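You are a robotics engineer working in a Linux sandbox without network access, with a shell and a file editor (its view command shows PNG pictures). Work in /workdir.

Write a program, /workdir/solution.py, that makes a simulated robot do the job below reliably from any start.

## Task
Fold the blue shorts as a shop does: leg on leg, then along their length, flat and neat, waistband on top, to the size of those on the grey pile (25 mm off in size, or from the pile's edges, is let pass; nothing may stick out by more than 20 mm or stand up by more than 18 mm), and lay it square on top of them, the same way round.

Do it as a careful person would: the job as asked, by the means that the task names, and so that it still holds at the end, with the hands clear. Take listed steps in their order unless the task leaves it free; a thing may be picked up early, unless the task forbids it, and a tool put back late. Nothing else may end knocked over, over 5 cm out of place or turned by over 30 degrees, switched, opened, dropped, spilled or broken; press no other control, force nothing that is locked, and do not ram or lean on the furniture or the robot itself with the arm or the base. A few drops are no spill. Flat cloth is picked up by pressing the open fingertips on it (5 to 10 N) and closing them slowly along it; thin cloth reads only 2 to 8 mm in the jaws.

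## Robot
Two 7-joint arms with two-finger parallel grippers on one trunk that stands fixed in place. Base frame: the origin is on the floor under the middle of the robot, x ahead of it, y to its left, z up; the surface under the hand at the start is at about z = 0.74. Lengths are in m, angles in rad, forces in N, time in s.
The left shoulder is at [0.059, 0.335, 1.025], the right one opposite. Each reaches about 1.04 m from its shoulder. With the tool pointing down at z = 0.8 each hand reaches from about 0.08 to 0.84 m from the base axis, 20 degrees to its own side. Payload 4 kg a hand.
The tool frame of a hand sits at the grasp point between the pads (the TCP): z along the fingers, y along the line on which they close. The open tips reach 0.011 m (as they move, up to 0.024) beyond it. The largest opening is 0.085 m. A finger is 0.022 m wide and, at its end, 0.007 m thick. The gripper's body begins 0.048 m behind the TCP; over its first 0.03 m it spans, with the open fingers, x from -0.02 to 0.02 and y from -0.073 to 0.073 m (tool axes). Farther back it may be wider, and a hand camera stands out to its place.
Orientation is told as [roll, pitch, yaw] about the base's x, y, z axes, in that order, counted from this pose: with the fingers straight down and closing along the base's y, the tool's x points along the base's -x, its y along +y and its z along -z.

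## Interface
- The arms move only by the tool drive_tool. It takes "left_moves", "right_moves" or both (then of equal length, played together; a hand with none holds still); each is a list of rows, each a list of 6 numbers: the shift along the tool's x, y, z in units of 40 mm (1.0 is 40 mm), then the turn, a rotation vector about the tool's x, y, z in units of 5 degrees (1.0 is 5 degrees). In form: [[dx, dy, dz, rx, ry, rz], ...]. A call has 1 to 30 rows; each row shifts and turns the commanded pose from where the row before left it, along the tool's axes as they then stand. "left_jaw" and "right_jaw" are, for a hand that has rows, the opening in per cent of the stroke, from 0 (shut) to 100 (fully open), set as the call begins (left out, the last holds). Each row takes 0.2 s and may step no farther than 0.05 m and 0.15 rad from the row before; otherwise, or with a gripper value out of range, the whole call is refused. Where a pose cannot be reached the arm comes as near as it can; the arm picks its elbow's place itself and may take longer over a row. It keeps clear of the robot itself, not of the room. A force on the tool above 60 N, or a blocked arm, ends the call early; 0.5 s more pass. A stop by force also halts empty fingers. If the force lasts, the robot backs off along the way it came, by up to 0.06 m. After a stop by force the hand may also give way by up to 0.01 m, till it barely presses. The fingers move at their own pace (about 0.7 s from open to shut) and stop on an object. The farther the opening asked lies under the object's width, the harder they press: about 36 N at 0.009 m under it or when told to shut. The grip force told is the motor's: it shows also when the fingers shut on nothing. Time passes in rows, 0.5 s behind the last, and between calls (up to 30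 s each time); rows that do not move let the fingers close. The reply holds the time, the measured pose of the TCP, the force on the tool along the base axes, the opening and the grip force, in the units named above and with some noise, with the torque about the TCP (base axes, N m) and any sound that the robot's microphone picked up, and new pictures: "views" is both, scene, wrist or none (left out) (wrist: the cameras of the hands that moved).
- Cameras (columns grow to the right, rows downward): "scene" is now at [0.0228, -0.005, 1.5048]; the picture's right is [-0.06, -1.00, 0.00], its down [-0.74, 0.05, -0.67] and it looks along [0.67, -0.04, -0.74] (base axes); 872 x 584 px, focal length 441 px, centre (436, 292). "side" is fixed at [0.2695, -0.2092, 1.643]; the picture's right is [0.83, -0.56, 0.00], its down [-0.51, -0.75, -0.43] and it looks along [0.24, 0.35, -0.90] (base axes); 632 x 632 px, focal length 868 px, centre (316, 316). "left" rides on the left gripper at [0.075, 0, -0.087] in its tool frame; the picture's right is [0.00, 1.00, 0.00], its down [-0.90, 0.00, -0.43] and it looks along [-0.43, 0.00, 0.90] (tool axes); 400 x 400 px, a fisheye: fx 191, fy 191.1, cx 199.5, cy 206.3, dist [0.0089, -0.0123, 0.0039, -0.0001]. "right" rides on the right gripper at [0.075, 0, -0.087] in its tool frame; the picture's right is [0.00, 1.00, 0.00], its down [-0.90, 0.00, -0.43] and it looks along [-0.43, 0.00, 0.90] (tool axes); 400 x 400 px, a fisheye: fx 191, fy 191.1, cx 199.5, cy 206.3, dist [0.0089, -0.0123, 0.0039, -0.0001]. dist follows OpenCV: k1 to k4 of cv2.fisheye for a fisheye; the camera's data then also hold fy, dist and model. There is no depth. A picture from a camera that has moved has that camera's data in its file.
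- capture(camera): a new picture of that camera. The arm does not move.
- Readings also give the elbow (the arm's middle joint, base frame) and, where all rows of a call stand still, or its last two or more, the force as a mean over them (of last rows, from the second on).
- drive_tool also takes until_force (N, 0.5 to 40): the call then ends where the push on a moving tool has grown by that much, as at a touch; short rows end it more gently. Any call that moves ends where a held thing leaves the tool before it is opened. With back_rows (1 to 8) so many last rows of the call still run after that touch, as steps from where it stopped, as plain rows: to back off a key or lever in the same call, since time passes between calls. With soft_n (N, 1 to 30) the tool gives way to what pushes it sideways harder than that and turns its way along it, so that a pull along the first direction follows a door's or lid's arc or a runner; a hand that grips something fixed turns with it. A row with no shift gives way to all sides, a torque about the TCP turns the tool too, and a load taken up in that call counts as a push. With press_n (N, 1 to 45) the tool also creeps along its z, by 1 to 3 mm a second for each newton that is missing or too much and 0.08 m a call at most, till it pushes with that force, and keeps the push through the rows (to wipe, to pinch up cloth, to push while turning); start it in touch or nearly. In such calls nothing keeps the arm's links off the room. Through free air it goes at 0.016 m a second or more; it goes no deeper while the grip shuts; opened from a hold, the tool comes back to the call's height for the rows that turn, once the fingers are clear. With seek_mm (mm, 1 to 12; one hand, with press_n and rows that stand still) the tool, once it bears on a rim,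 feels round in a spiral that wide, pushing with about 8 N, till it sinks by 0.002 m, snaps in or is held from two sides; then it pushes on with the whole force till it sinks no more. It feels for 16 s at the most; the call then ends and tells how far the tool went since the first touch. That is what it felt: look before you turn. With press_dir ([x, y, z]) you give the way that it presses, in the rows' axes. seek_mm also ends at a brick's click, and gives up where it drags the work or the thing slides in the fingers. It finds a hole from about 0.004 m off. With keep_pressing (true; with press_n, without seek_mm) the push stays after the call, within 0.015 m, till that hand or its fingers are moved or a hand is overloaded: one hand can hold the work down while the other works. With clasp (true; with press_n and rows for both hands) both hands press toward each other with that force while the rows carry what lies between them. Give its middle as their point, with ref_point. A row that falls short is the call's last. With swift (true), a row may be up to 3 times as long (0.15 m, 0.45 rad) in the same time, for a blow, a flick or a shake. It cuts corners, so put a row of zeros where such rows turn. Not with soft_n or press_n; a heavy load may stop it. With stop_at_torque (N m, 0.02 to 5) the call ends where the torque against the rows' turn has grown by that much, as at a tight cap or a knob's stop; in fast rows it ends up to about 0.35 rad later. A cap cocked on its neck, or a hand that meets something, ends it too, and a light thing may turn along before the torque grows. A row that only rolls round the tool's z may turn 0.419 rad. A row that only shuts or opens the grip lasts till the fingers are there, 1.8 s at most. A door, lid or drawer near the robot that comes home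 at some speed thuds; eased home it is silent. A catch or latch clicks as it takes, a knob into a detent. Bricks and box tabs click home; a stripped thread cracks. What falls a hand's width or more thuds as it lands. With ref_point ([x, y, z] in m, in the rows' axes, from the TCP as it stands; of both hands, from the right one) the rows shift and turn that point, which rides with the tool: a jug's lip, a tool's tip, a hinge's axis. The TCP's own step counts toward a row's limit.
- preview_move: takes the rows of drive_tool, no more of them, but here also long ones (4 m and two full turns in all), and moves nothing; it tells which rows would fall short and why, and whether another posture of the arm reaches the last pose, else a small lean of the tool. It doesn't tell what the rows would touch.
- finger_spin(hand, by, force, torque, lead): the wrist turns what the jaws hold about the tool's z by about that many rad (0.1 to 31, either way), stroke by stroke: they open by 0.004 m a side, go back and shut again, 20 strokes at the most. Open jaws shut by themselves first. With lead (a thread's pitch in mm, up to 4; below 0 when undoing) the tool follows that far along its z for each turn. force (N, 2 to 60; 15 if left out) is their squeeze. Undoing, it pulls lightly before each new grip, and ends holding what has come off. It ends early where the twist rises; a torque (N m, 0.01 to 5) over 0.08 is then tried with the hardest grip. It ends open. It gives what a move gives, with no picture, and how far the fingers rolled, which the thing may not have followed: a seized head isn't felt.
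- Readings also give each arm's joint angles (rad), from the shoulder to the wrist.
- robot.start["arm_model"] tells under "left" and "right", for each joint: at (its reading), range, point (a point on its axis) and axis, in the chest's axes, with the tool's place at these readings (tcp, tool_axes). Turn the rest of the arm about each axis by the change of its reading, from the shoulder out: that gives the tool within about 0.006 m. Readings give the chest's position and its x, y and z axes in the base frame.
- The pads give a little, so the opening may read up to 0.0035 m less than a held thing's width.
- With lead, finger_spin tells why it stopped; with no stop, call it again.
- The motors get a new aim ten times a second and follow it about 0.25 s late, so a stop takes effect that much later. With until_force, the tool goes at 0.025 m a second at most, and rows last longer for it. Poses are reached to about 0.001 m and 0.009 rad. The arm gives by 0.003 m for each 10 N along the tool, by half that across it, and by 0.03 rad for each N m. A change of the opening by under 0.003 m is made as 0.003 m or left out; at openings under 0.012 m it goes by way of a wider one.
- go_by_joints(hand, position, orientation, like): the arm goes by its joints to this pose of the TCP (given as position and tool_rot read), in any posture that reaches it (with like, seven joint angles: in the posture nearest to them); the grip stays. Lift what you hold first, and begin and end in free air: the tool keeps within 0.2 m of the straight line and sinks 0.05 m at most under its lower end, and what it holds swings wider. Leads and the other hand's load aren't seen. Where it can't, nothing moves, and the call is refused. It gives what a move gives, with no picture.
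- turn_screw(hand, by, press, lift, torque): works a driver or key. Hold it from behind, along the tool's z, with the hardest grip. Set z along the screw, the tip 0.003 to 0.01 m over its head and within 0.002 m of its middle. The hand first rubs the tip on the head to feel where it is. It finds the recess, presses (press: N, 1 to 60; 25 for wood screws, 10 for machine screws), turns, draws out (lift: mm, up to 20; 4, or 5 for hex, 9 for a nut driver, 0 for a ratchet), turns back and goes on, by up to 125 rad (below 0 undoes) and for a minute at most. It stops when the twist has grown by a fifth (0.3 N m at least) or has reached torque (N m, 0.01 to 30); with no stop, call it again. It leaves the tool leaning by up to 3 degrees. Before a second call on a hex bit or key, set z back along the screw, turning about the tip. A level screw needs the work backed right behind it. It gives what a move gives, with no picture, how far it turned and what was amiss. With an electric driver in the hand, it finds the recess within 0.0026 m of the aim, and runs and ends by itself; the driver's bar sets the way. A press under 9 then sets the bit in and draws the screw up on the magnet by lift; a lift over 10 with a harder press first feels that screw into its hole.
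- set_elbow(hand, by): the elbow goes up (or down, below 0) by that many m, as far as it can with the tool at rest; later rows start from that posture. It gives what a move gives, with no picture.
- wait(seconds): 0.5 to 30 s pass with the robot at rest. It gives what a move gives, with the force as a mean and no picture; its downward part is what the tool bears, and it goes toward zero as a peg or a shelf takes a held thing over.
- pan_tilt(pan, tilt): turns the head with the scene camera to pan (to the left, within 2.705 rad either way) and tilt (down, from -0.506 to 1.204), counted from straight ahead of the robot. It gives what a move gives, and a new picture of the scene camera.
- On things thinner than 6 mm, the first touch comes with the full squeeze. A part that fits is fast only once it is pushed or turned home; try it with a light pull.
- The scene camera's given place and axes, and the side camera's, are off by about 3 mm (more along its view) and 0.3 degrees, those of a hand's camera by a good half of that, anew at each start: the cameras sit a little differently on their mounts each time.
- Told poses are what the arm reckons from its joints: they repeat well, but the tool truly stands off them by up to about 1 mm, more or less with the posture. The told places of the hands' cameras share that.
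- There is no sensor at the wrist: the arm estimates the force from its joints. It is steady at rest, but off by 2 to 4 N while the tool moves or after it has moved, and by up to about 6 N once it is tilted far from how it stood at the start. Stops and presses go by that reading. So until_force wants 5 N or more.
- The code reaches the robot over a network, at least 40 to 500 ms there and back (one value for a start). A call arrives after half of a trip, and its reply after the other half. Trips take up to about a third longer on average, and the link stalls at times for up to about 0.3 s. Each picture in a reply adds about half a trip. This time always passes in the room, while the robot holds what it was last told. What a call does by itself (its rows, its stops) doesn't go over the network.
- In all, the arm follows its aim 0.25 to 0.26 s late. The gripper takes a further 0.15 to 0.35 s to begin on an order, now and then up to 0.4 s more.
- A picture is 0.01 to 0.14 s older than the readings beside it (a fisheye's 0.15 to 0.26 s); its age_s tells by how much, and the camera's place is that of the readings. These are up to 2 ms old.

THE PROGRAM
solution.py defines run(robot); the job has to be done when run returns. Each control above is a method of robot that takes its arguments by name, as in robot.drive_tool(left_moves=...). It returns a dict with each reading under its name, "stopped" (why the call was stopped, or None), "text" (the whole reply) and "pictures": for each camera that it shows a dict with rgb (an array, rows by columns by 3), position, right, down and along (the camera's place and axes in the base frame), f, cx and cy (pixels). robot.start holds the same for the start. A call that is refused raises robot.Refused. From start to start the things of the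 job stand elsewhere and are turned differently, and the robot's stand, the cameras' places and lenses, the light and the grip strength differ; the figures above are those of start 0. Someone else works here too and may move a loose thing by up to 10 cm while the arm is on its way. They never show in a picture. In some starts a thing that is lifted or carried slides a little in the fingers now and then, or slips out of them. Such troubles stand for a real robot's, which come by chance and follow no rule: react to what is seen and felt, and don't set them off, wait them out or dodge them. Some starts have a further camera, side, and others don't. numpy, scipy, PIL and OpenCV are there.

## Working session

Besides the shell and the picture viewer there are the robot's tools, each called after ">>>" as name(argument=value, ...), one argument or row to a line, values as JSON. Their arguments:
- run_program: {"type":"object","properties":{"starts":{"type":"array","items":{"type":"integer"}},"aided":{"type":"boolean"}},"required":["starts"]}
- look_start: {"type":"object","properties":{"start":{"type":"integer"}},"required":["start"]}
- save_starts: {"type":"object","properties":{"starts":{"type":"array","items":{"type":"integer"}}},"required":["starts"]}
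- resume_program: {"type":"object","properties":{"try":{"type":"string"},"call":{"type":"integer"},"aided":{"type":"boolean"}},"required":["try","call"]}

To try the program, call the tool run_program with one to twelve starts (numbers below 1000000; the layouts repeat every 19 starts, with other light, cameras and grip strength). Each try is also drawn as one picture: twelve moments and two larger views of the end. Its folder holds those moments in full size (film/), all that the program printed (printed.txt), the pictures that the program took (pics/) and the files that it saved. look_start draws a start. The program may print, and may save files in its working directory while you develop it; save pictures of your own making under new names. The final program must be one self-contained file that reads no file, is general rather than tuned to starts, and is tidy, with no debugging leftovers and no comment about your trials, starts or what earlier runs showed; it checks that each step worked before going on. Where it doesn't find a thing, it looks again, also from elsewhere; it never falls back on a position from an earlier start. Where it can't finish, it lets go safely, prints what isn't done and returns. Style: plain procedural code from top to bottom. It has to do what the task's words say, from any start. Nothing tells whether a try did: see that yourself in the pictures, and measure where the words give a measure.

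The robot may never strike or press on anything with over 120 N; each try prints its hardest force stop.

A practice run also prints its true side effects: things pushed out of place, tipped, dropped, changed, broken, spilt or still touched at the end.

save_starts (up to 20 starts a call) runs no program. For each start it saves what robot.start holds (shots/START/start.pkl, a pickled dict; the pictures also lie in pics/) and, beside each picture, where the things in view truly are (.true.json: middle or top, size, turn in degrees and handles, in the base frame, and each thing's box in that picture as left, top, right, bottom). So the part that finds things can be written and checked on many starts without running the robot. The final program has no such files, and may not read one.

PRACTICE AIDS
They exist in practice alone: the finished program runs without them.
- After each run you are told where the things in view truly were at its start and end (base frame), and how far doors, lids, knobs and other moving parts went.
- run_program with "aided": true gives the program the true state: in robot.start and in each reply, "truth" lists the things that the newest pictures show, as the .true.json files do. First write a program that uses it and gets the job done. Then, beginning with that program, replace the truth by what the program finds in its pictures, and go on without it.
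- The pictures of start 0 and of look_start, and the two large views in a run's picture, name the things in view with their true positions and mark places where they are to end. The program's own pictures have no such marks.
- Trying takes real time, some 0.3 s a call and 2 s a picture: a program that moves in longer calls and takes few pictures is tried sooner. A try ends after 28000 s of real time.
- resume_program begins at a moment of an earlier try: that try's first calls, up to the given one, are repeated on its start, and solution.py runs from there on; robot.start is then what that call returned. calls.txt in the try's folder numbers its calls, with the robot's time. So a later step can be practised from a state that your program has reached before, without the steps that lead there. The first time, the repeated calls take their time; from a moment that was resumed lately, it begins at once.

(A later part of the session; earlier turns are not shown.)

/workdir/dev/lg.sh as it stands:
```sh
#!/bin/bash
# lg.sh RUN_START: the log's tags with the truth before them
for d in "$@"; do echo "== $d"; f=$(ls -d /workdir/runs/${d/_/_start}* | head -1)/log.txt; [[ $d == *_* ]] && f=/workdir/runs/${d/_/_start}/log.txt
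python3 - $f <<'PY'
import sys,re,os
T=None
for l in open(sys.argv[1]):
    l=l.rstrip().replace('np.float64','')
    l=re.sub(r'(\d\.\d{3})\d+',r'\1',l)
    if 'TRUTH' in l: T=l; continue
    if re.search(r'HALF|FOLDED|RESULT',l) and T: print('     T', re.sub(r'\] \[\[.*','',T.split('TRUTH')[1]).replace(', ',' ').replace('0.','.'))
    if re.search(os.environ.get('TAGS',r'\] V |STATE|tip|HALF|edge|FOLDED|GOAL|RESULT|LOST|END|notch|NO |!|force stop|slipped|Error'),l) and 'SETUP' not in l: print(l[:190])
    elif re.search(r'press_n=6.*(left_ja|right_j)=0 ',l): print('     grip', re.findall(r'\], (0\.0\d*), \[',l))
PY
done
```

>>> run_program(
  starts=[19,27,32,28,29,22,30,35,23,25,26,37],
  aided=true,
)

```text
start 19: the program ran to its end; ended at 334 s after 137 calls; force stops 0; side effects: none; picture: runs/024_start19/film.png
truly, at the start (base frame, m): blue shorts middle [0.492, -0.053, 0.769], its own corners (two of the hem, then the upper outer ends) [[0.429, 0.019, 0.748], [0.402, -0.095, 0.741], [0.562, -0.084, 0.742], [0.478, 0.045, 0.745]], the middle of its top edge [0.581, 0.02, 0.742], 20% lying open; folded grey shorts middle [0.49, -0.463, 0.764], turned -97.0 degrees; folded grey shorts middle [0.483, -0.467, 0.748], turned -100.0 degrees
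truly, at the end (base frame, m): blue shorts middle [0.516, 0.033, 0.751], its own corners (two of the hem, then the upper outer ends) [[0.794, -0.108, 0.754], [0.414, 0.387, 0.751], [0.424, -0.016, 0.759], [0.359, -0.206, 0.77]], the middle of its top edge [0.511, -0.118, 0.755], 55% lying open; folded grey shorts middle [0.49, -0.463, 0.764], turned -97.0 degrees; folded grey shorts middle [0.483, -0.467, 0.748], turned -100.0 degrees

start 27: the program ran to its end; ended at 242 s after 98 calls; force stops 0; side effects: none; picture: runs/024_start27/film.png
truly, at the start (base frame, m): blue shorts middle [0.532, 0.148, 0.769], its own corners (two of the hem, then the upper outer ends) [[0.48, 0.227, 0.748], [0.437, 0.118, 0.741], [0.597, 0.107, 0.742], [0.531, 0.246, 0.745]], the middle of its top edge [0.63, 0.208, 0.742], 20% lying open; folded grey shorts middle [0.564, -0.405, 0.764], turned -100.0 degrees; folded grey shorts middle [0.559, -0.407, 0.748], turned -103.0 degrees
truly, at the end (base frame, m): blue shorts middle [0.57, -0.386, 0.782], its own corners (two of the hem, then the upper outer ends) [[0.61, -0.57, 0.786], [0.623, -0.525, 0.773], [0.682, -0.457, 0.799], [0.696, -0.447, 0.784]], the middle of its top edge [0.712, -0.296, 0.797], 30% lying open; folded grey shorts middle [0.564, -0.405, 0.764], turned -100.0 degrees; folded grey shorts middle [0.559, -0.407, 0.748], turned -103.0 degrees

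start 32: the program ran to its end; ended at 300 s after 124 calls; force stops 0; side effects: none; picture: runs/024_start32/film.png
truly, at the start (base frame, m): blue shorts middle [0.589, 0.291, 0.769], its own corners (two of the hem, then the upper outer ends) [[0.551, 0.378, 0.748], [0.491, 0.278, 0.741], [0.646, 0.24, 0.742], [0.605, 0.389, 0.745]], the middle of its top edge [0.696, 0.334, 0.742], 20% lying open; folded grey shorts middle [0.643, -0.095, 0.764], turned -84.0 degrees; folded grey shorts middle [0.638, -0.106, 0.748], turned -87.0 degrees
truly, at the end (base frame, m): blue shorts middle [0.553, 0.389, 0.745], its own corners (two of the hem, then the upper outer ends) [[0.354, 0.7, 0.761], [0.353, 0.075, 0.773], [0.781, 0.225, 0.76], [0.745, 0.568, 0.761]], the middle of its top edge [0.776, 0.4, 0.742], 79% lying open; folded grey shorts middle [0.643, -0.095, 0.764], turned -84.0 degrees; folded grey shorts middle [0.638, -0.106, 0.748], turned -87.0 degrees

start 28: the program ran to its end; ended at 246 s after 100 calls; force stops 0; side effects: none; picture: runs/024_start28/film.png
truly, at the start (base frame, m): blue shorts middle [0.575, 0.184, 0.769], its own corners (two of the hem, then the upper outer ends) [[0.542, 0.274, 0.748], [0.476, 0.177, 0.741], [0.629, 0.13, 0.742], [0.597, 0.281, 0.745]], the middle of its top edge [0.684, 0.22, 0.742], 20% lying open; folded grey shorts middle [0.588, -0.185, 0.764], turned -79.0 degrees; folded grey shorts middle [0.585, -0.191, 0.748], turned -82.0 degrees
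truly, at the end (base frame, m): blue shorts middle [0.583, -0.16, 0.782], its own corners (two of the hem, then the upper outer ends) [[0.682, -0.331, 0.776], [0.693, -0.28, 0.779], [0.709, -0.195, 0.799], [0.729, -0.185, 0.792]], the middle of its top edge [0.683, -0.021, 0.8], 31% lying open

start 29: the program ran to its end; ended at 292 s after 109 calls; force stops 0; side effects: none; picture: runs/024_start29/film.png
truly, at the start (base frame, m): blue shorts middle [0.677, -0.214, 0.769], its own corners (two of the hem, then the upper outer ends) [[0.609, -0.148, 0.748], [0.591, -0.264, 0.741], [0.75, -0.239, 0.742], [0.655, -0.118, 0.745]], the middle of its top edge [0.76, -0.134, 0.742], 20% lying open; folded grey shorts middle [0.711, -0.601, 0.764], turned -96.0 degrees; folded grey shorts middle [0.703, -0.606, 0.748], turned -98.0 degrees
truly, at the end (base frame, m): blue shorts middle [0.732, 0.124, 0.745], its own corners (two of the hem, then the upper outer ends) [[0.946, -0.163, 0.769], [0.945, 0.384, 0.747], [0.515, 0.3, 0.756], [0.508, -0.041, 0.76]], the middle of its top edge [0.493, 0.123, 0.747], 91% lying open

start 22: the program ran to its end; ended at 282 s after 122 calls; force stops 0; side effects: none; picture: runs/024_start22/film.png
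truly, at the start (base frame, m): blue shorts middle [0.528, -0.225, 0.769], its own corners (two of the hem, then the upper outer ends) [[0.457, -0.162, 0.748], [0.444, -0.278, 0.741], [0.602, -0.248, 0.742], [0.502, -0.13, 0.745]], the middle of its top edge [0.608, -0.142, 0.742], 20% lying open; folded grey shorts middle [0.586, -0.747, 0.764], turned -105.0 degrees; folded grey shorts middle [0.584, -0.747, 0.748], turned -107.0 degrees
truly, at the end (base frame, m): blue shorts middle [0.631, 0.017, 0.744], its own corners (two of the hem, then the upper outer ends) [[0.842, -0.284, 0.768], [0.855, 0.32, 0.749], [0.396, 0.196, 0.754], [0.399, -0.157, 0.761]], the middle of its top edge [0.398, 0.016, 0.742], 94% lying open

start 30: the program ran to its end; ended at 303 s after 130 calls; force stops 0; side effects: none; picture: runs/024_start30/film.png
truly, at the start (base frame, m): blue shorts middle [0.554, -0.176, 0.769], its own corners (two of the hem, then the upper outer ends) [[0.484, -0.112, 0.748], [0.47, -0.229, 0.741], [0.628, -0.199, 0.742], [0.529, -0.081, 0.745]], the middle of its top edge [0.634, -0.093, 0.742], 20% lying open; folded grey shorts middle [0.648, -0.611, 0.764], turned -98.0 degrees; folded grey shorts middle [0.642, -0.614, 0.748], turned -101.0 degrees
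truly, at the end (base frame, m): blue shorts middle [0.639, -0.564, 0.786], its own corners (two of the hem, then the upper outer ends) [[0.67, -0.643, 0.773], [0.624, -0.671, 0.775], [0.78, -0.629, 0.777], [0.754, -0.644, 0.818]], the middle of its top edge [0.792, -0.474, 0.799], 26% lying open; folded grey shorts middle [0.648, -0.61, 0.764], turned -98.0 degrees; folded grey shorts middle [0.642, -0.613, 0.748], turned -101.0 degrees

start 35: the program ran to its end; ended at 307 s after 108 calls; force stops 0; side effects: none; picture: runs/024_start35/film.png
truly, at the start (base frame, m): blue shorts middle [0.608, -0.16, 0.769], its own corners (two of the hem, then the upper outer ends) [[0.578, -0.069, 0.748], [0.509, -0.164, 0.741], [0.661, -0.216, 0.742], [0.633, -0.064, 0.745]], the middle of its top edge [0.719, -0.127, 0.742], 20% lying open; folded grey shorts middle [0.646, -0.542, 0.764], turned -101.0 degrees; folded grey shorts middle [0.641, -0.544, 0.748], turned -104.0 degrees
truly, at the end (base frame, m): blue shorts middle [0.647, -0.513, 0.785], its own corners (two of the hem, then the upper outer ends) [[0.685, -0.609, 0.773], [0.704, -0.666, 0.781], [0.775, -0.598, 0.781], [0.758, -0.589, 0.807]], the middle of its top edge [0.806, -0.435, 0.795], 28% lying open; folded grey shorts middle [0.646, -0.542, 0.764], turned -101.0 degrees; folded grey shorts middle [0.641, -0.544, 0.748], turned -104.0 degrees

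start 23: the program ran to its end; ended at 276 s after 101 calls; force stops 0; side effects: none; picture: runs/024_start23/film.png
truly, at the start (base frame, m): blue shorts middle [0.48, -0.085, 0.769], its own corners (two of the hem, then the upper outer ends) [[0.454, 0.006, 0.748], [0.381, -0.085, 0.741], [0.53, -0.144, 0.742], [0.509, 0.009, 0.745]], the middle of its top edge [0.592, -0.058, 0.742], 20% lying open; folded grey shorts middle [0.409, -0.483, 0.764], turned -91.0 degrees; folded grey shorts middle [0.401, -0.494, 0.748], turned -94.0 degrees
truly, at the end (base frame, m): blue shorts middle [0.392, -0.461, 0.782], its own corners (two of the hem, then the upper outer ends) [[0.48, -0.608, 0.785], [0.473, -0.575, 0.779], [0.512, -0.478, 0.789], [0.54, -0.497, 0.788]], the middle of its top edge [0.513, -0.344, 0.78], 30% lying open; folded grey shorts middle [0.409, -0.483, 0.764], turned -91.0 degrees; folded grey shorts middle [0.401, -0.494, 0.748], turned -94.0 degrees

start 25: the program ran to its end; ended at 278 s after 123 calls; force stops 0; side effects: none; picture: runs/024_start25/film.png
truly, at the start (base frame, m): blue shorts middle [0.411, -0.197, 0.769], its own corners (two of the hem, then the upper outer ends) [[0.36, -0.117, 0.748], [0.316, -0.226, 0.741], [0.476, -0.239, 0.742], [0.412, -0.098, 0.745]], the middle of its top edge [0.51, -0.139, 0.742], 20% lying open; folded grey shorts middle [0.504, -0.535, 0.764], turned -70.0 degrees; folded grey shorts middle [0.496, -0.536, 0.748], turned -73.0 degrees
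truly, at the end (base frame, m): blue shorts middle [0.627, 0.063, 0.744], its own corners (two of the hem, then the upper outer ends) [[0.841, -0.251, 0.742], [0.871, 0.304, 0.756], [0.402, 0.252, 0.745], [0.393, -0.092, 0.751]], the middle of its top edge [0.391, 0.081, 0.741], 93% lying open; folded grey shorts middle [0.504, -0.535, 0.764], turned -70.0 degrees

start 26: the program ran to its end; ended at 266 s after 115 calls; force stops 0; side effects: none; picture: runs/024_start26/film.png
truly, at the start (base frame, m): blue shorts middle [0.508, -0.066, 0.769], its own corners (two of the hem, then the upper outer ends) [[0.438, -0.002, 0.748], [0.424, -0.119, 0.741], [0.581, -0.089, 0.742], [0.483, 0.029, 0.745]], the middle of its top edge [0.589, 0.017, 0.742], 20% lying open; folded grey shorts middle [0.455, -0.498, 0.764], turned -98.0 degrees; folded grey shorts middle [0.448, -0.501, 0.748], turned -101.0 degrees
truly, at the end (base frame, m): blue shorts middle [0.639, 0.092, 0.744], its own corners (two of the hem, then the upper outer ends) [[0.876, 0.271, 0.759], [0.874, -0.194, 0.746], [0.415, -0.087, 0.748], [0.406, 0.255, 0.751]], the middle of its top edge [0.421, 0.087, 0.744], 84% lying open; folded grey shorts middle [0.455, -0.498, 0.764], turned -98.0 degrees; folded grey shorts middle [0.448, -0.501, 0.748], turned -101.0 degrees

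start 37: the program ran to its end; ended at 18 s after 4 calls; force stops 0; side effects: none; picture: runs/024_start37/film.png
truly, at the start (base frame, m): blue shorts middle [0.556, -0.093, 0.769], its own corners (two of the hem, then the upper outer ends) [[0.476, -0.041, 0.748], [0.482, -0.159, 0.741], [0.633, -0.103, 0.742], [0.515, -0.003, 0.745]], the middle of its top edge [0.622, 0.003, 0.742], 20% lying open; folded grey shorts middle [0.618, -0.442, 0.764], turned -90.0 degrees; folded grey shorts middle [0.61, -0.455, 0.748], turned -93.0 degrees
truly, at the end (base frame, m): blue shorts middle [0.556, -0.093, 0.769], its own corners (two of the hem, then the upper outer ends) [[0.476, -0.041, 0.748], [0.482, -0.159, 0.741], [0.633, -0.103, 0.742], [0.515, -0.003, 0.745]], the middle of its top edge [0.622, 0.003, 0.742], 20% lying open; folded grey shorts middle [0.618, -0.442, 0.764], turned -90.0 degrees; folded grey shorts middle [0.61, -0.455, 0.748], turned -93.0 degrees
```

```bash
cd /workdir; TAGS='STATE|HALF|edge|FOLDED|GOAL|RESULT|LOST|END|notch|NO |!|force stop|slipped|Error|leg' dev/lg.sh 024_{19,27,32,28,29,22,30,35,23,25,26,37} | cut -c1-170; cat runs/024_start37/log.txt | cut -c1-200
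```

```text
== 024_19
[5| 18.5|  28] STATE 0 0 0.048 [0.636, -0.064, 2.382] 0.403 0.449
[40|101.2| 847] LOST stopped in row 12 (left hand): the held thing left the tool; the commanded pose is now the measured one
[44|107.7| 860] STATE 0 0 0.078 [0.479, -0.124, 0.686] 0.511 0.517
[73|177.8|1413] STATE 2 0 0.168 [0.723, 0.177, 3.37] 0.966 0.42
[85|206.0|1633] STATE 2 0 0.131 [0.359, 0.051, -0.047] 0.462 0.522
[97|235.1|1843] STATE 1 0 0.139 [0.669, 0.17, 3.413] 0.891 0.419
[110|265.4|2016] STATE 0 0 0.124 [0.351, 0.043, 0.0] 0.457 0.532
[137|334.3|2405] END Done()
== 024_27
[5| 20.0|  31] STATE 0 0 0.049 [0.676, 0.122, 2.212] 0.406 0.432
[35| 95.1| 655] STATE 2 0 0.183 [0.818, 0.165, 3.194] 0.98 0.335
[46|120.1| 811] STATE 0 1 0.225 [0.407, 0.138, -0.003] 0.989 0.372
[46|120.1| 811] leg 1 [0.474, 0.306] [0.474, 0.063] 0.287 0.299
[46|120.1| 811] leg -1 [0.454, 0.28] [0.471, 0.052] 0.383 0.278
[58|149.7| 965] STATE 0 2 0.224 [0.401, 0.138, -0.048] 0.996 0.387
[58|149.7| 965] leg 1 [0.456, 0.314] [0.474, 0.066] 0.265 0.309
[58|149.7| 965] leg -1 [0.471, 0.275] [0.475, 0.049] 0.321 0.284
[59|149.7| 966] leg 1 [0.455, 0.315] [0.474, 0.066] 0.265 0.31
[59|149.7| 966] leg -1 [0.471, 0.275] [0.475, 0.049] 0.321 0.282
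     T  .776 .48 [[.824 -.201 .755] [.823 -.145 .741] [.381 -.048 .745] [.385 -.036 .771]] [.389 .125 .746
[68|173.1|1081] HALF [0.398, 0.131, -0.039] 0.961 0.115 [[-0.008, -0.306], [0.471, 0.003]]
[68|173.1|1081] leg -1 [0.445, 0.309] [0.47, 0.04] 0.301 0.32
     grip ['0.010', '0.007']
[75|186.7|1175] edge 0.0 {'left': (-0.009), 'right': (-0.012)} {'left': (-0.012), 'right': (-0.144)}
     T  .774 .3 [[.825 -.201 .755] [.823 -.145 .741] [.909 -.077 .772] [.92 -.068 .754]] [.913 .084 .764
[82|206.3|1317] FOLDED [0.796, -0.043, -0.101] 0.889 0.068 [0.268, 0.297] [0.571, -0.401, -0.199]
     grip ['0.01', '0.01']
[89|219.4|1438] edge -0.134 {'left': (-0.136), 'right': (-0.133)} {'left': (0.109), 'right': (-0.094)}
[89|219.4|1438] GOAL 0 0.19
     T  .807 .3 [[.61 -.57 .786] [.623 -.525 .773] [.682 -.457 .799] [.696 -.447 .784]] [.712 -.296 .797
[97|239.8|1635] RESULT [0.016, -0.001] 0.009 0.867 0.069 [[0.013, 0.002], [0.006, -0.003]]
== 024_32
[5| 18.9|  24] STATE 0 0 0.049 [0.562, 0.141, 0.602] 0.373 0.401
[34| 87.6| 691] STATE 2 0 0.179 [0.815, 0.369, 3.104] 0.865 0.503
[46|116.4| 879] STATE 2 0 0.137 [0.558, 0.561, 3.749] 0.451 0.521
[58|147.2|1091] STATE 1 0 0.152 [0.751, 0.407, 3.218] 0.777 0.363
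[70|174.0|1263] STATE 2 0 0.125 [0.367, 0.446, 0.124] 0.452 0.546
[84|208.7|1513] STATE 1 0 0.09 [0.377, 0.532, 0.247] 0.46 0.57
[97|237.3|1716] STATE 0 0 0.107 [0.322, 0.566, 0.171] 0.475 0.47
[124|299.8|2098] END Done()
== 024_28
[5| 18.8|  30] STATE 0 0 0.049 [0.541, 0.034, 0.55] 0.366 0.401
[35| 90.0| 682] STATE 2 0 0.137 [0.722, 0.282, 2.898] 0.501 0.509
[48|117.9| 852] STATE 1 0 0.169 [0.769, 0.325, 3.086] 0.998 0.299
[59|140.8| 996] STATE 0 1 0.217 [0.403, 0.341, 0.051] 0.991 0.343
[59|140.8| 996] leg 1 [0.462, 0.306] [0.46, 0.06] 0.255 0.318
[59|140.8| 996] leg -1 [0.409, 0.276] [0.46, 0.031] 0.335 0.289
[60|140.8| 998] leg 1 [0.462, 0.307] [0.46, 0.059] 0.249 0.317
[60|140.8| 998] leg -1 [0.409, 0.277] [0.46, 0.031] 0.331 0.29
     T  .767 .5 [[.866 .036 .755] [.761 .101 .741] [.407 .15 .749] [.397 .148 .758]] [.399 .327 .749
[69|164.9|1142] HALF [0.402, 0.331, 0.032] 0.842 0.118 [[-0.002, -0.301], [0.469, 0.006]]
[69|164.9|1142] leg -1 [0.459, 0.302] [0.461, 0.014] 0.228 0.324
     grip ['0.010', '0.006']
[76|176.9|1230] edge 0.0 {'left': (-0.003), 'right': (-0.013)} {'left': (-0.017), 'right': (-0.158)}
     T  .774 .31 [[.862 .031 .75] [.759 .099 .741] [.935 .176 .764] [.959 .178 .761]] [.928 .35 .766
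[84|208.9|1397] FOLDED [0.83, 0.2, 0.013] 0.814 0.072 [0.276, 0.316] [0.591, -0.182, 0.167]
     grip ['0.010', '0.006']
[91|221.6|1520] edge -0.138 {'left': (-0.134), 'right': (-0.137)} {'left': (0.119), 'right': (-0.104)}
[91|221.6|1520] GOAL 0 0.19
     T  .808 .31 [[.682 -.331 .776] [.693 -.28 .779] [.709 -.195 .799] [.729 -.185 .792]] [.683 -.021 .8
[99|243.7|1709] RESULT [0.009, -0.001] 0.006 0.917 0.072 [[0.01, 0.0], [0.006, -0.001]]
== 024_29
[5| 20.2|  26] STATE 0 0 0.05 [0.563, -0.265, -0.372] 0.397 0.364
[34| 93.0| 768] STATE 2 0 0.074 [0.679, 0.139, 3.439] 0.635 0.512
[64|167.6|1360] STATE 2 0 0.163 [0.869, 0.249, 3.439] 0.917 0.29
[75|200.1|1618] STATE 0 1 0.205 [0.482, 0.122, -0.157] 0.935 0.346
[87|229.9|1784] STATE 2 0 0.143 [0.83, 0.096, 3.105] 0.545 0.511
[100|266.3|1964] STATE 1 0 0.158 [0.875, 0.133, 3.137] 0.997 0.345
[109|291.7|2094] END Done()
== 024_22
[5| 18.4|  28] STATE 0 0 0.05 [0.398, -0.283, -0.335] 0.402 0.38
[34| 82.3| 690] STATE 2 0 0.128 [0.573, 0.209, 3.79] 0.59 0.306
[46|108.3| 876] STATE 1 0 0.086 [0.657, 0.081, 3.275] 0.542 0.534
[59|134.8|1061] STATE 0 0 0.118 [0.575, 0.172, 3.587] 0.677 0.525
[79|185.9|1460] STATE 2 0 0.183 [0.775, 0.019, 3.074] 0.999 0.313
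[90|208.5|1608] STATE 0 1 0.22 [0.395, 0.013, -0.008] 0.997 0.343
[90|208.5|1608] leg 1 [0.437, 0.282] [0.462, 0.07] 0.465 0.318
[101|232.8|1743] STATE 0 2 0.212 [0.401, 0.013, 0.0] 0.997 0.325
[101|232.8|1743] leg 1 [0.456, 0.295] [0.463, 0.071] 0.357 0.342
[101|232.8|1743] leg -1 [0.458, 0.247] [0.474, 0.07] 0.306 0.282
[113|259.2|1859] STATE 0 3 0.218 [0.394, 0.013, 0.01] 0.997 0.387
[113|259.2|1859] leg 1 [0.467, 0.292] [0.468, 0.069] 0.338 0.328
[113|259.2|1859] leg -1 [0.466, 0.242] [0.47, 0.064] 0.304 0.298
[122|281.5|1978] END Done()
== 024_30
[5| 18.9|  30] STATE 0 0 0.051 [0.429, -0.225, -0.342] 0.408 0.372
[54|129.8|1064] STATE 2 0 0.147 [0.71, 0.215, 3.379] 0.499 0.526
[66|156.6|1257] STATE 1 0 0.166 [0.779, 0.098, 3.101] 0.984 0.277
[77|180.7|1443] STATE 0 1 0.231 [0.396, 0.095, -0.015] 0.989 0.355
[77|180.7|1443] leg 1 [0.478, 0.29] [0.476, 0.048] 0.364 0.351
[77|180.7|1443] leg -1 [0.468, 0.306] [0.47, 0.058] 0.328 0.323
[78|180.7|1445] leg 1 [0.478, 0.29] [0.477, 0.049] 0.365 0.351
[78|180.7|1445] leg -1 [0.468, 0.306] [0.47, 0.058] 0.328 0.323
     T  .772 .49 [[.846 -.23 .741] [.835 -.226 .755] [.407 -.084 .767] [.397 -.099 .744]] [.395 .072 .759
[87|201.5|1580] HALF [0.404, 0.079, -0.018] 0.959 0.119 [[-0.01, -0.303], [0.469, 0.003]]
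[87|201.5|1580] leg -1 [0.459, 0.3] [0.464, 0.041] 0.328 0.357
     grip ['0.007', '0.010']
[94|213.8|1667] edge 0.0 {'left': (-0.009), 'right': (-0.011)} {'left': (-0.015), 'right': (-0.144)}
     T  .779 .3 [[.844 -.23 .741] [.833 -.228 .755] [.949 -.104 .754] [.91 -.111 .779]] [.936 .06 .766
[100|229.1|1782] FOLDED [0.81, -0.084, -0.024] 0.831 0.069 [0.271, 0.3] [0.651, -0.607, -0.162]
     grip ['0.008', '0.008']
[107|241.3|1859] edge -0.136 {'left': (-0.133), 'right': (-0.136)} {'left': (0.109), 'right': (-0.100)}
[107|241.3|1859] GOAL 0.14 0.17
[113|261.4|2047] notch [0.672, -0.542] [0.101, -0.04]
     grip ['0.006']
     T  .823 .26 [[.67 -.643 .773] [.624 -.671 .775] [.78 -.629 .777] [.754 -.644 .818]] [.792 -.474 .799
[129|301.1|2248] RESULT [-0.003, 0.005] -0.023 0.639 0.061 [[-0.004, 0.054], [-0.005, 0.005]]
== 024_35
[5| 20.5|  27] STATE 0 0 0.048 [0.464, -0.179, 0.863] 0.42 0.37
[44|124.4| 999] STATE 2 0 0.17 [0.791, 0.113, 3.159] 0.993 0.343
[55|156.1|1209] STATE 0 1 0.224 [0.388, 0.089, 0.053] 0.993 0.394
[55|156.1|1209] leg 1 [0.479, 0.292] [0.47, 0.057] 0.272 0.333
[55|156.1|1209] leg -1 [0.474, 0.292] [0.466, 0.053] 0.257 0.332
[56|156.1|1211] leg 1 [0.479, 0.292] [0.47, 0.058] 0.272 0.331
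[56|156.1|1211] leg -1 [0.474, 0.291] [0.466, 0.053] 0.258 0.331
     T  .772 .48 [[.874 -.182 .741] [.868 -.202 .749] [.41 -.086 .761] [.407 -.079 .748]] [.39 .078 .758
[65|180.1|1339] HALF [0.397, 0.081, 0.05] 0.983 0.113 [[-0.005, -0.308], [0.47, 0.001]]
[65|180.1|1339] leg -1 [0.454, 0.31] [0.452, 0.043] 0.275 0.397
     grip ['0.007', '0.006']
[72|195.5|1464] edge 0.0 {'left': (-0.004), 'right': (0.004)} {'left': (-0.014), 'right': (-0.140)}
     T  .775 .3 [[.872 -.184 .741] [.866 -.2 .752] [.941 -.091 .752] [.915 -.081 .765]] [.944 .075 .764
[79|236.3|1654] FOLDED [0.816, -0.058, -0.038] 0.907 0.069 [0.272, 0.293] [0.652, -0.54, -0.198]
     grip ['0.009', '0.009']
[86|251.6|1782] edge -0.136 {'left': (-0.138), 'right': (-0.135)} {'left': (0.107), 'right': (-0.092)}
[86|251.6|1782] GOAL 0.1 0.17
[92|272.6|2024] notch [0.691, -0.531] [0.101, -0.06]
     grip ['0.008']
     T  .817 .28 [[.685 -.609 .773] [.704 -.666 .781] [.775 -.598 .781] [.758 -.589 .807]] [.806 -.435 .795
[107|304.6|2274] RESULT [0.001, -0.006] -0.034 0.687 0.065 [[-0.0, 0.033], [-0.002, -0.003]]
== 024_23
[5| 20.1|  27] STATE 0 0 0.048 [0.325, -0.088, 0.766] 0.414 0.41
[34| 97.2| 762] STATE 2 0 0.144 [0.715, 0.178, 3.327] 0.498 0.521
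[46|128.0| 948] STATE 1 0 0.17 [0.764, 0.123, 3.222] 0.984 0.347
[57|157.4|1129] STATE 0 1 0.225 [0.388, 0.084, -0.002] 0.997 0.372
[57|157.4|1129] leg 1 [0.477, 0.287] [0.468, 0.042] 0.292 0.29
[57|157.4|1129] leg -1 [0.472, 0.299] [0.458, 0.05] 0.297 0.302
[58|157.4|1131] leg 1 [0.477, 0.287] [0.468, 0.042] 0.292 0.287
[58|157.4|1131] leg -1 [0.471, 0.299] [0.458, 0.05] 0.296 0.302
[59|164.0|1138] LOST fold_legs Lost('out of reach')
[63|173.1|1150] leg 1 [0.477, 0.287] [0.467, 0.041] 0.292 0.288
[63|173.1|1150] leg -1 [0.472, 0.299] [0.458, 0.05] 0.297 0.304
     T  .772 .49 [[.839 -.238 .748] [.837 -.202 .751] [.403 -.076 .748] [.392 -.105 .763]] [.41 .055 .766
[72|199.5|1301] HALF [0.393, 0.069, -0.031] 0.879 0.116 [[-0.006, -0.298], [0.465, 0.004]]
[72|199.5|1301] leg -1 [0.454, 0.3] [0.451, 0.017] 0.302 0.317
     grip ['0.007', '0.007']
[79|215.3|1423] edge 0.0 {'left': (0.005), 'right': (0.000)} {'left': (-0.015), 'right': (-0.144)}
     T  .779 .3 [[.835 -.236 .748] [.834 -.2 .749] [.924 -.095 .755] [.947 -.127 .758]] [.941 .029 .746
[85|235.0|1597] FOLDED [0.814, -0.087, -0.077] 0.825 0.07 [0.278, 0.298] [0.415, -0.481, -0.007]
     grip ['0.009', '0.009']
[92|252.0|1714] edge -0.139 {'left': (-0.133), 'right': (-0.135)} {'left': (0.106), 'right': (-0.100)}
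[92|252.0|1714] GOAL 0 0.19
     T  .807 .3 [[.48 -.608 .785] [.473 -.575 .779] [.512 -.478 .789] [.54 -.497 .788]] [.513 -.344 .78
[100|274.0|1886] RESULT [-0.001, 0.002] 0.098 0.848 0.068 [[-0.006, 0.015], [-0.011, -0.003]]
== 024_25
[5| 19.0|  24] STATE 0 0 0.048 [0.276, -0.212, -0.615] 0.398 0.375
[44|106.9| 943] STATE 2 0 0.139 [0.696, 0.005, 2.944] 0.501 0.505
[56|135.9|1151] STATE 1 0 0.162 [0.742, 0.056, 3.11] 0.994 0.296
[60|143.8|1187] LOST the fingers shut on nothing
[64|150.8|1221] STATE 0 1 0.161 [0.746, 0.056, 3.123] 0.995 0.365
[75|177.1|1410] STATE 0 2 0.221 [0.393, 0.076, -0.055] 0.998 0.354
[75|177.1|1410] leg 1 [0.466, 0.282] [0.466, 0.063] 0.305 0.294
[75|177.1|1410] leg -1 [0.454, 0.295] [0.472, 0.05] 0.354 0.329
[76|177.1|1412] leg 1 [0.465, 0.282] [0.466, 0.064] 0.305 0.291
[76|177.1|1412] leg -1 [0.455, 0.294] [0.472, 0.051] 0.353 0.326
[80|186.3|1454] LOST fold_legs Lost('the fingers shut on nothing')
[84|194.0|1490] leg 1 [0.458, 0.267] [0.466, 0.062] 0.346 0.287
[84|194.0|1490] leg -1 [0.454, 0.297] [0.471, 0.051] 0.352 0.329
[88|203.3|1532] LOST fold_legs Lost('the fingers shut on nothing')
[92|211.1|1576] leg 1 [0.466, 0.266] [0.467, 0.061] 0.368 0.274
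[92|211.1|1576] leg -1 [0.453, 0.298] [0.47, 0.051] 0.351 0.325
[96|220.5|1611] LOST fold_legs Lost('the fingers shut on nothing')
[100|229.1|1650] STATE 0 0 0.221 [0.393, 0.079, -0.052] 0.994 0.35
[100|229.1|1650] leg 1 [0.463, 0.264] [0.467, 0.062] 0.401 0.284
[104|238.2|1684] LOST the fingers shut on nothing
[109|249.1|1724] STATE 0 1 0.221 [0.391, 0.078, -0.054] 0.993 0.399
[109|249.1|1724] leg 1 [0.463, 0.264] [0.464, 0.06] 0.396 0.284
[113|258.0|1756] LOST the fingers shut on nothing
[117|265.4|1788] STATE 0 2 0.221 [0.389, 0.081, -0.058] 0.987 0.451
[117|265.4|1788] leg 1 [0.465, 0.262] [0.464, 0.06] 0.403 0.283
[121|274.4|1820] LOST the fingers shut on nothing
[123|277.7|1843] END Done()
== 024_26
[5| 18.3|  24] STATE 0 0 0.048 [0.657, -0.056, 2.495] 0.4 0.45
[34| 83.0| 684] STATE 2 0 0.156 [0.757, 0.172, 3.362] 0.723 0.357
[47|113.0| 859] STATE 2 0 0.137 [0.682, 0.18, 3.316] 0.477 0.515
[59|138.8|1041] STATE 1 0 0.166 [0.772, 0.105, 3.145] 0.999 0.323
[70|161.6|1193] STATE 0 1 0.209 [0.404, 0.098, 0.04] 0.998 0.323
[70|161.6|1193] leg 1 [0.467, 0.218] [0.465, 0.052] 0.307 0.314
[81|187.3|1365] STATE 0 2 0.199 [0.407, 0.093, 0.0] 0.803 0.334
[94|217.3|1571] STATE 2 0 0.129 [0.377, -0.05, -0.157] 0.511 0.547
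[106|244.2|1766] STATE 1 0 0.151 [0.723, 0.116, 3.156] 0.881 0.329
[115|266.2|1892] END Done()
== 024_37
[4| 18.2|  26] END Lost('the grey pile was not found')
[0|  0.0|   0] PIC
[0|  0.0|   0]    TRUTH 0.829 0.2 [[0.476, -0.041, 0.748], [0.482, -0.159, 0.741], [0.633, -0.103, 0.742], [0.515, -0.003, 0.745]] [0.622, 0.003, 0.742] [[0.662, 0.019, 0.75], [0.475, 0.016, 0.741], [
[1|  7.4|   9] posture left [0.38, 0.57, 1.08, 0.004, -0.004, -0.002] [-1.461, 0.466, -1.265, 1.48, 0.44, 1.515, 0.206]
[2| 15.0|  19] posture right [0.38, -0.57, 1.08, 0.002, 0.002, 0.004] [-1.457, 0.464, -1.262, 1.478, 0.44, 1.517, 0.208]
[3| 16.4|  23] PIC
[3| 16.4|  23]    TRUTH 0.829 0.2 [[0.476, -0.041, 0.748], [0.482, -0.159, 0.741], [0.633, -0.103, 0.742], [0.515, -0.003, 0.745]] [0.622, 0.003, 0.742] [[0.662, 0.019, 0.75], [0.475, 0.016, 0.741], [
[4| 18.2|  26] PIC
[4| 18.2|  26]    TRUTH 0.829 0.2 [[0.476, -0.041, 0.748], [0.482, -0.159, 0.741], [0.633, -0.103, 0.742], [0.515, -0.003, 0.745]] [0.622, 0.003, 0.742] [[0.662, 0.019, 0.75], [0.475, 0.016, 0.741], [
[4| 18.2|  26] pile [0.613, -0.433, -0.01] 0.074 [0.618, -0.442, 0.0]
[4| 18.2|  26] pile [0.616, -0.436, -0.001] 0.062 [0.618, -0.442, 0.0]
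[4| 18.2|  26] END Lost('the grey pile was not found')
```

```bash
cd /workdir; PX=320 COLS=5 HALF=0.24 Z=0.785 python3 dev/pick.py 024_{27,28,30,35,23}:-1:s:t 024_{27,28,30,35,23}:-1:r:t 024_{27,28,30,35,23}:-1:s
```

```text
(no output)
```

View /workdir/dev/v.png

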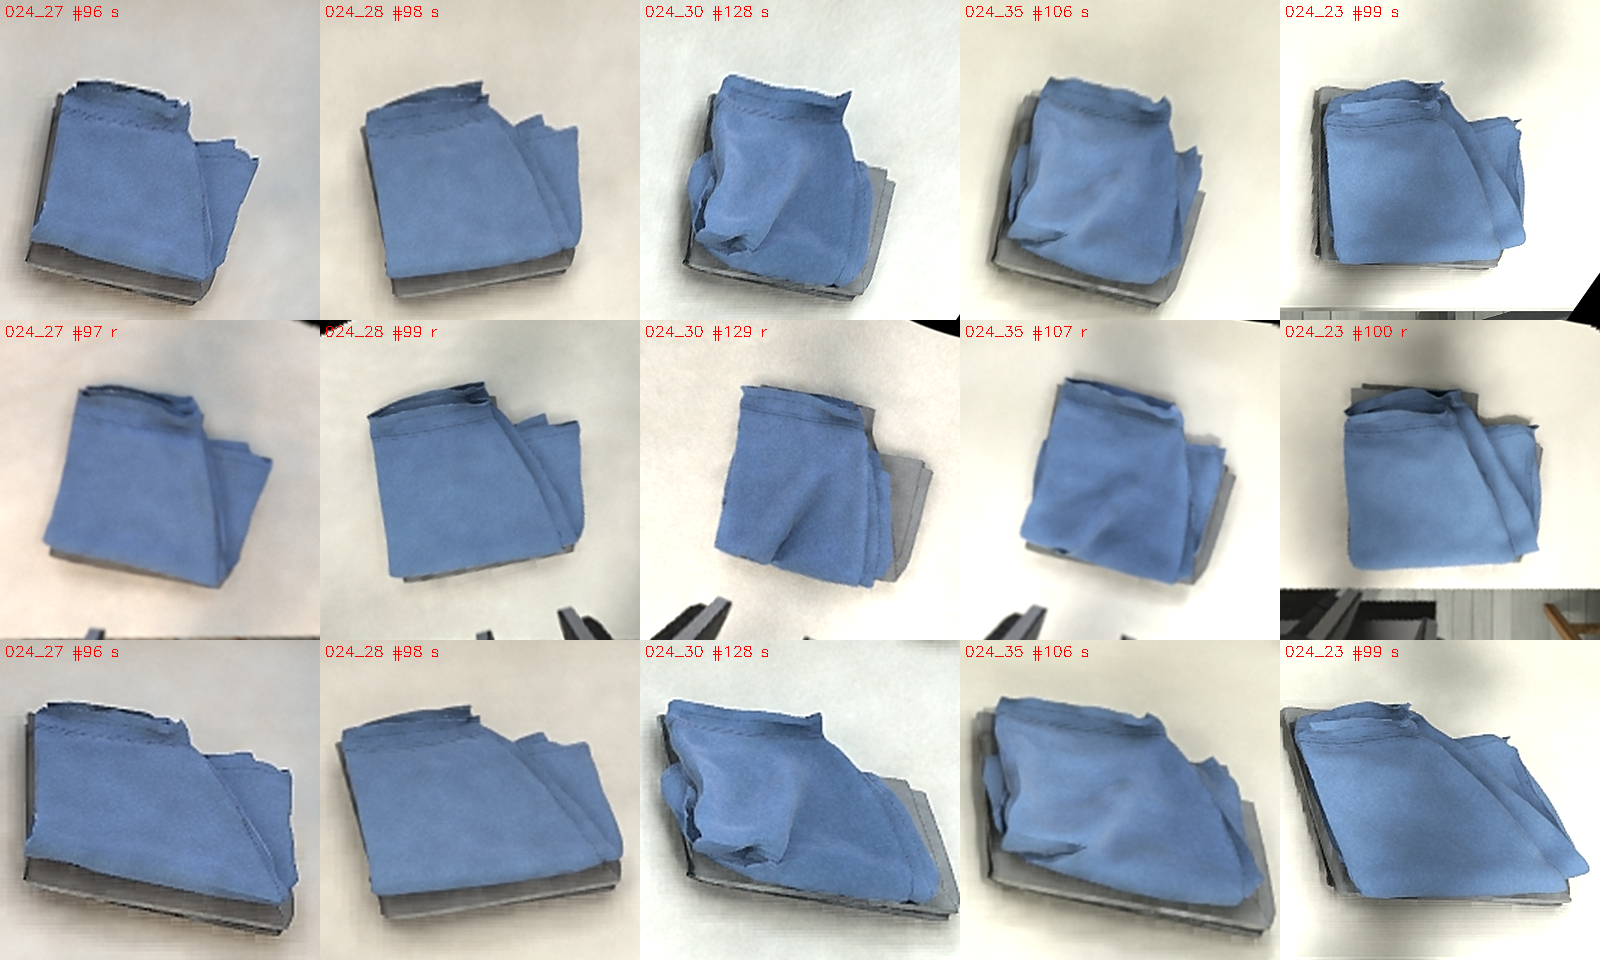

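```bash
cd /workdir; PX=265 COLS=6 HALF=0.42 python3 dev/pick.py 024_19:{44,73,85,97,110,137}:s:t 024_32:{34,46,58,70,84,97}:s:t 024_26:{34,47,59,70,81,106}:s:t 024_22:{34,46,59,90,101,113}:s:t 024_29:{34,64,75,87,100}:s:t 024_28:59:s:t; grep -E "press_n=7.*(left_ja|right_j)=0" runs/024_start25/log.txt | sed -E 's/, \[-?[0-9.]+, -?[0-9.]+, -?[0-9.]+\]\)/)/g' | cut -c1-250; grep -E "^\[59\|" runs/024_start23/log.txt | cut -c1-400
```

```text
[9| 29.2| 105]   drive 1 press_n=7 left_ja=0  ('l', [0.295, -0.207, 0.77, 0.006, -0.012, 0.061], [-0.1, -2.4, 8.1], 0.0053)
[19| 49.3| 364]   drive 1 press_n=7 left_ja=0  ('l', [0.484, 0.064, 0.772, 0.0, 0.007, -1.594], [-1.6, 0.6, 8.3], 0.0068)
[29| 73.9| 654]   drive 1 press_n=7 left_ja=0  ('l', [0.384, 0.017, 0.768, -0.006, 0.004, -1.885], [-1.2, -0.4, 6.1], 0.0044)
[36| 91.4| 829]   drive 1 press_n=7 right_j=0  ('r', [0.518, -0.23, 0.768, 0.003, 0.006, 1.716], [-0.8, 0.6, 8.1], 0.0044)
[48|118.9|1013]   drive 1 press_n=7 left_ja=0 right_j=0  ('l', [0.373, 0.349, 0.767, 0.002, -0.004, 0.486], [0.4, 1.8, 5.5], 0.002) ('r', [0.758, -0.095, 0.769, 0.026, 0.474, 1.516], [-2.0, 0.4, 7.5], 0.004)
[60|143.8|1187]   drive 1 press_n=7 left_ja=0 right_j=0  ('l', [0.743, 0.24, 0.767, 0.003, -0.004, -0.816], [0.7, -1.0, 6.9], 0.0) ('r', [0.735, -0.122, 0.768, 0.032, 0.03, 0.753], [-1.1, 1.5, 5.9], 0.0024)
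[68|158.8|1259]   drive 1 press_n=7 left_ja=0 right_j=0  ('l', [0.747, 0.233, 0.767, -0.002, -0.007, -0.805], [-0.9, -2.2, 7.1], 0.002) ('r', [0.73, -0.122, 0.768, 0.029, 0.031, 0.77], [-0.3, 1.9, 6.7], 0.0033)
[80|186.3|1454]   drive 1 press_n=7 left_ja=0 right_j=0  ('l', [0.859, 0.334, 0.769, 0.363, -0.311, -0.727], [-1.9, -1.3, 6.7], 0.0015) ('r', [0.415, 0.25, 0.767, -0.003, 0.0, 0.726], [0.6, -1.6, 7.2], 0.0)
[88|203.3|1532]   drive 1 press_n=7 left_ja=0 right_j=0  ('l', [0.859, 0.324, 0.768, 0.357, -0.324, -0.722], [-1.3, -1.7, 5.4], 0.0015) ('r', [0.415, 0.252, 0.767, 0.007, -0.005, 0.73], [0.4, -1.6, 7.1], 0.0)
[96|220.5|1611]   drive 1 press_n=7 left_ja=0 right_j=0  ('l', [0.867, 0.32, 0.768, 0.387, -0.343, -0.721], [-3.1, -1.8, 6.7], 0.0015) ('r', [0.415, 0.257, 0.767, -0.006, 0.002, 0.737], [0.5, 0.1, 6.4], 0.0)
[104|238.2|1684]   drive 1 press_n=7 left_ja=0 right_j=0  ('l', [0.417, 0.258, 0.767, 0.005, 0.002, 0.732], [1.5, -1.6, 7.1], 0.0) ('r', [0.394, -0.1, 0.767, 0.004, 0.001, -0.837], [0.8, 1.1, 7.1], 0.0024)
[113|258.0|1756]   drive 1 press_n=7 left_ja=0 right_j=0  ('l', [0.412, 0.257, 0.767, -0.003, 0.001, 0.735], [0.9, -2.0, 6.7], 0.0) ('r', [0.402, -0.101, 0.767, 0.0, 0.003, -0.84], [1.1, 2.4, 7.0], 0.0033)
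[121|274.4|1820]   drive 1 press_n=7 left_ja=0 right_j=0  ('l', [0.41, 0.259, 0.767, 0.007, -0.003, 0.721], [1.9, -1.4, 6.3], 0.0) ('r', [0.403, -0.097, 0.767, -0.001, -0.001, -0.84], [2.4, 0.2, 6.5], 0.0035)
[59|164.0|1138] PIC
[59|164.0|1138]    TRUTH 0.762 0.93 [[0.865, 0.367, 0.744], [0.86, -0.214, 0.754], [0.406, -0.08, 0.753], [0.398, 0.256, 0.752]] [0.412, 0.083, 0.75] [[0.865, 0.367, 0.744], [0.393, 0.264, 0.755], [0.391, -0.091, 0.752], [0.855, -0.225, 0.756]]
[59|164.0|1138]   drive 11 views=wrist left_ja=31 right_j=31 swift=True  ('l', [0.86, 0.368, 0.856, 0.407, -0.324, -0.671], [0.4, 1.4, -1.0], 0.026, [-0.4, -1.0, 0.7]) ('r', [0.4, 0.258, 0.844, 0.002, -0.015, 0.786], [0.9, 0.8, -0.5], 0.026, [0.8, -0.8, -0.5])
[59|164.0|1138] LOST fold_legs Lost('out of reach')
```

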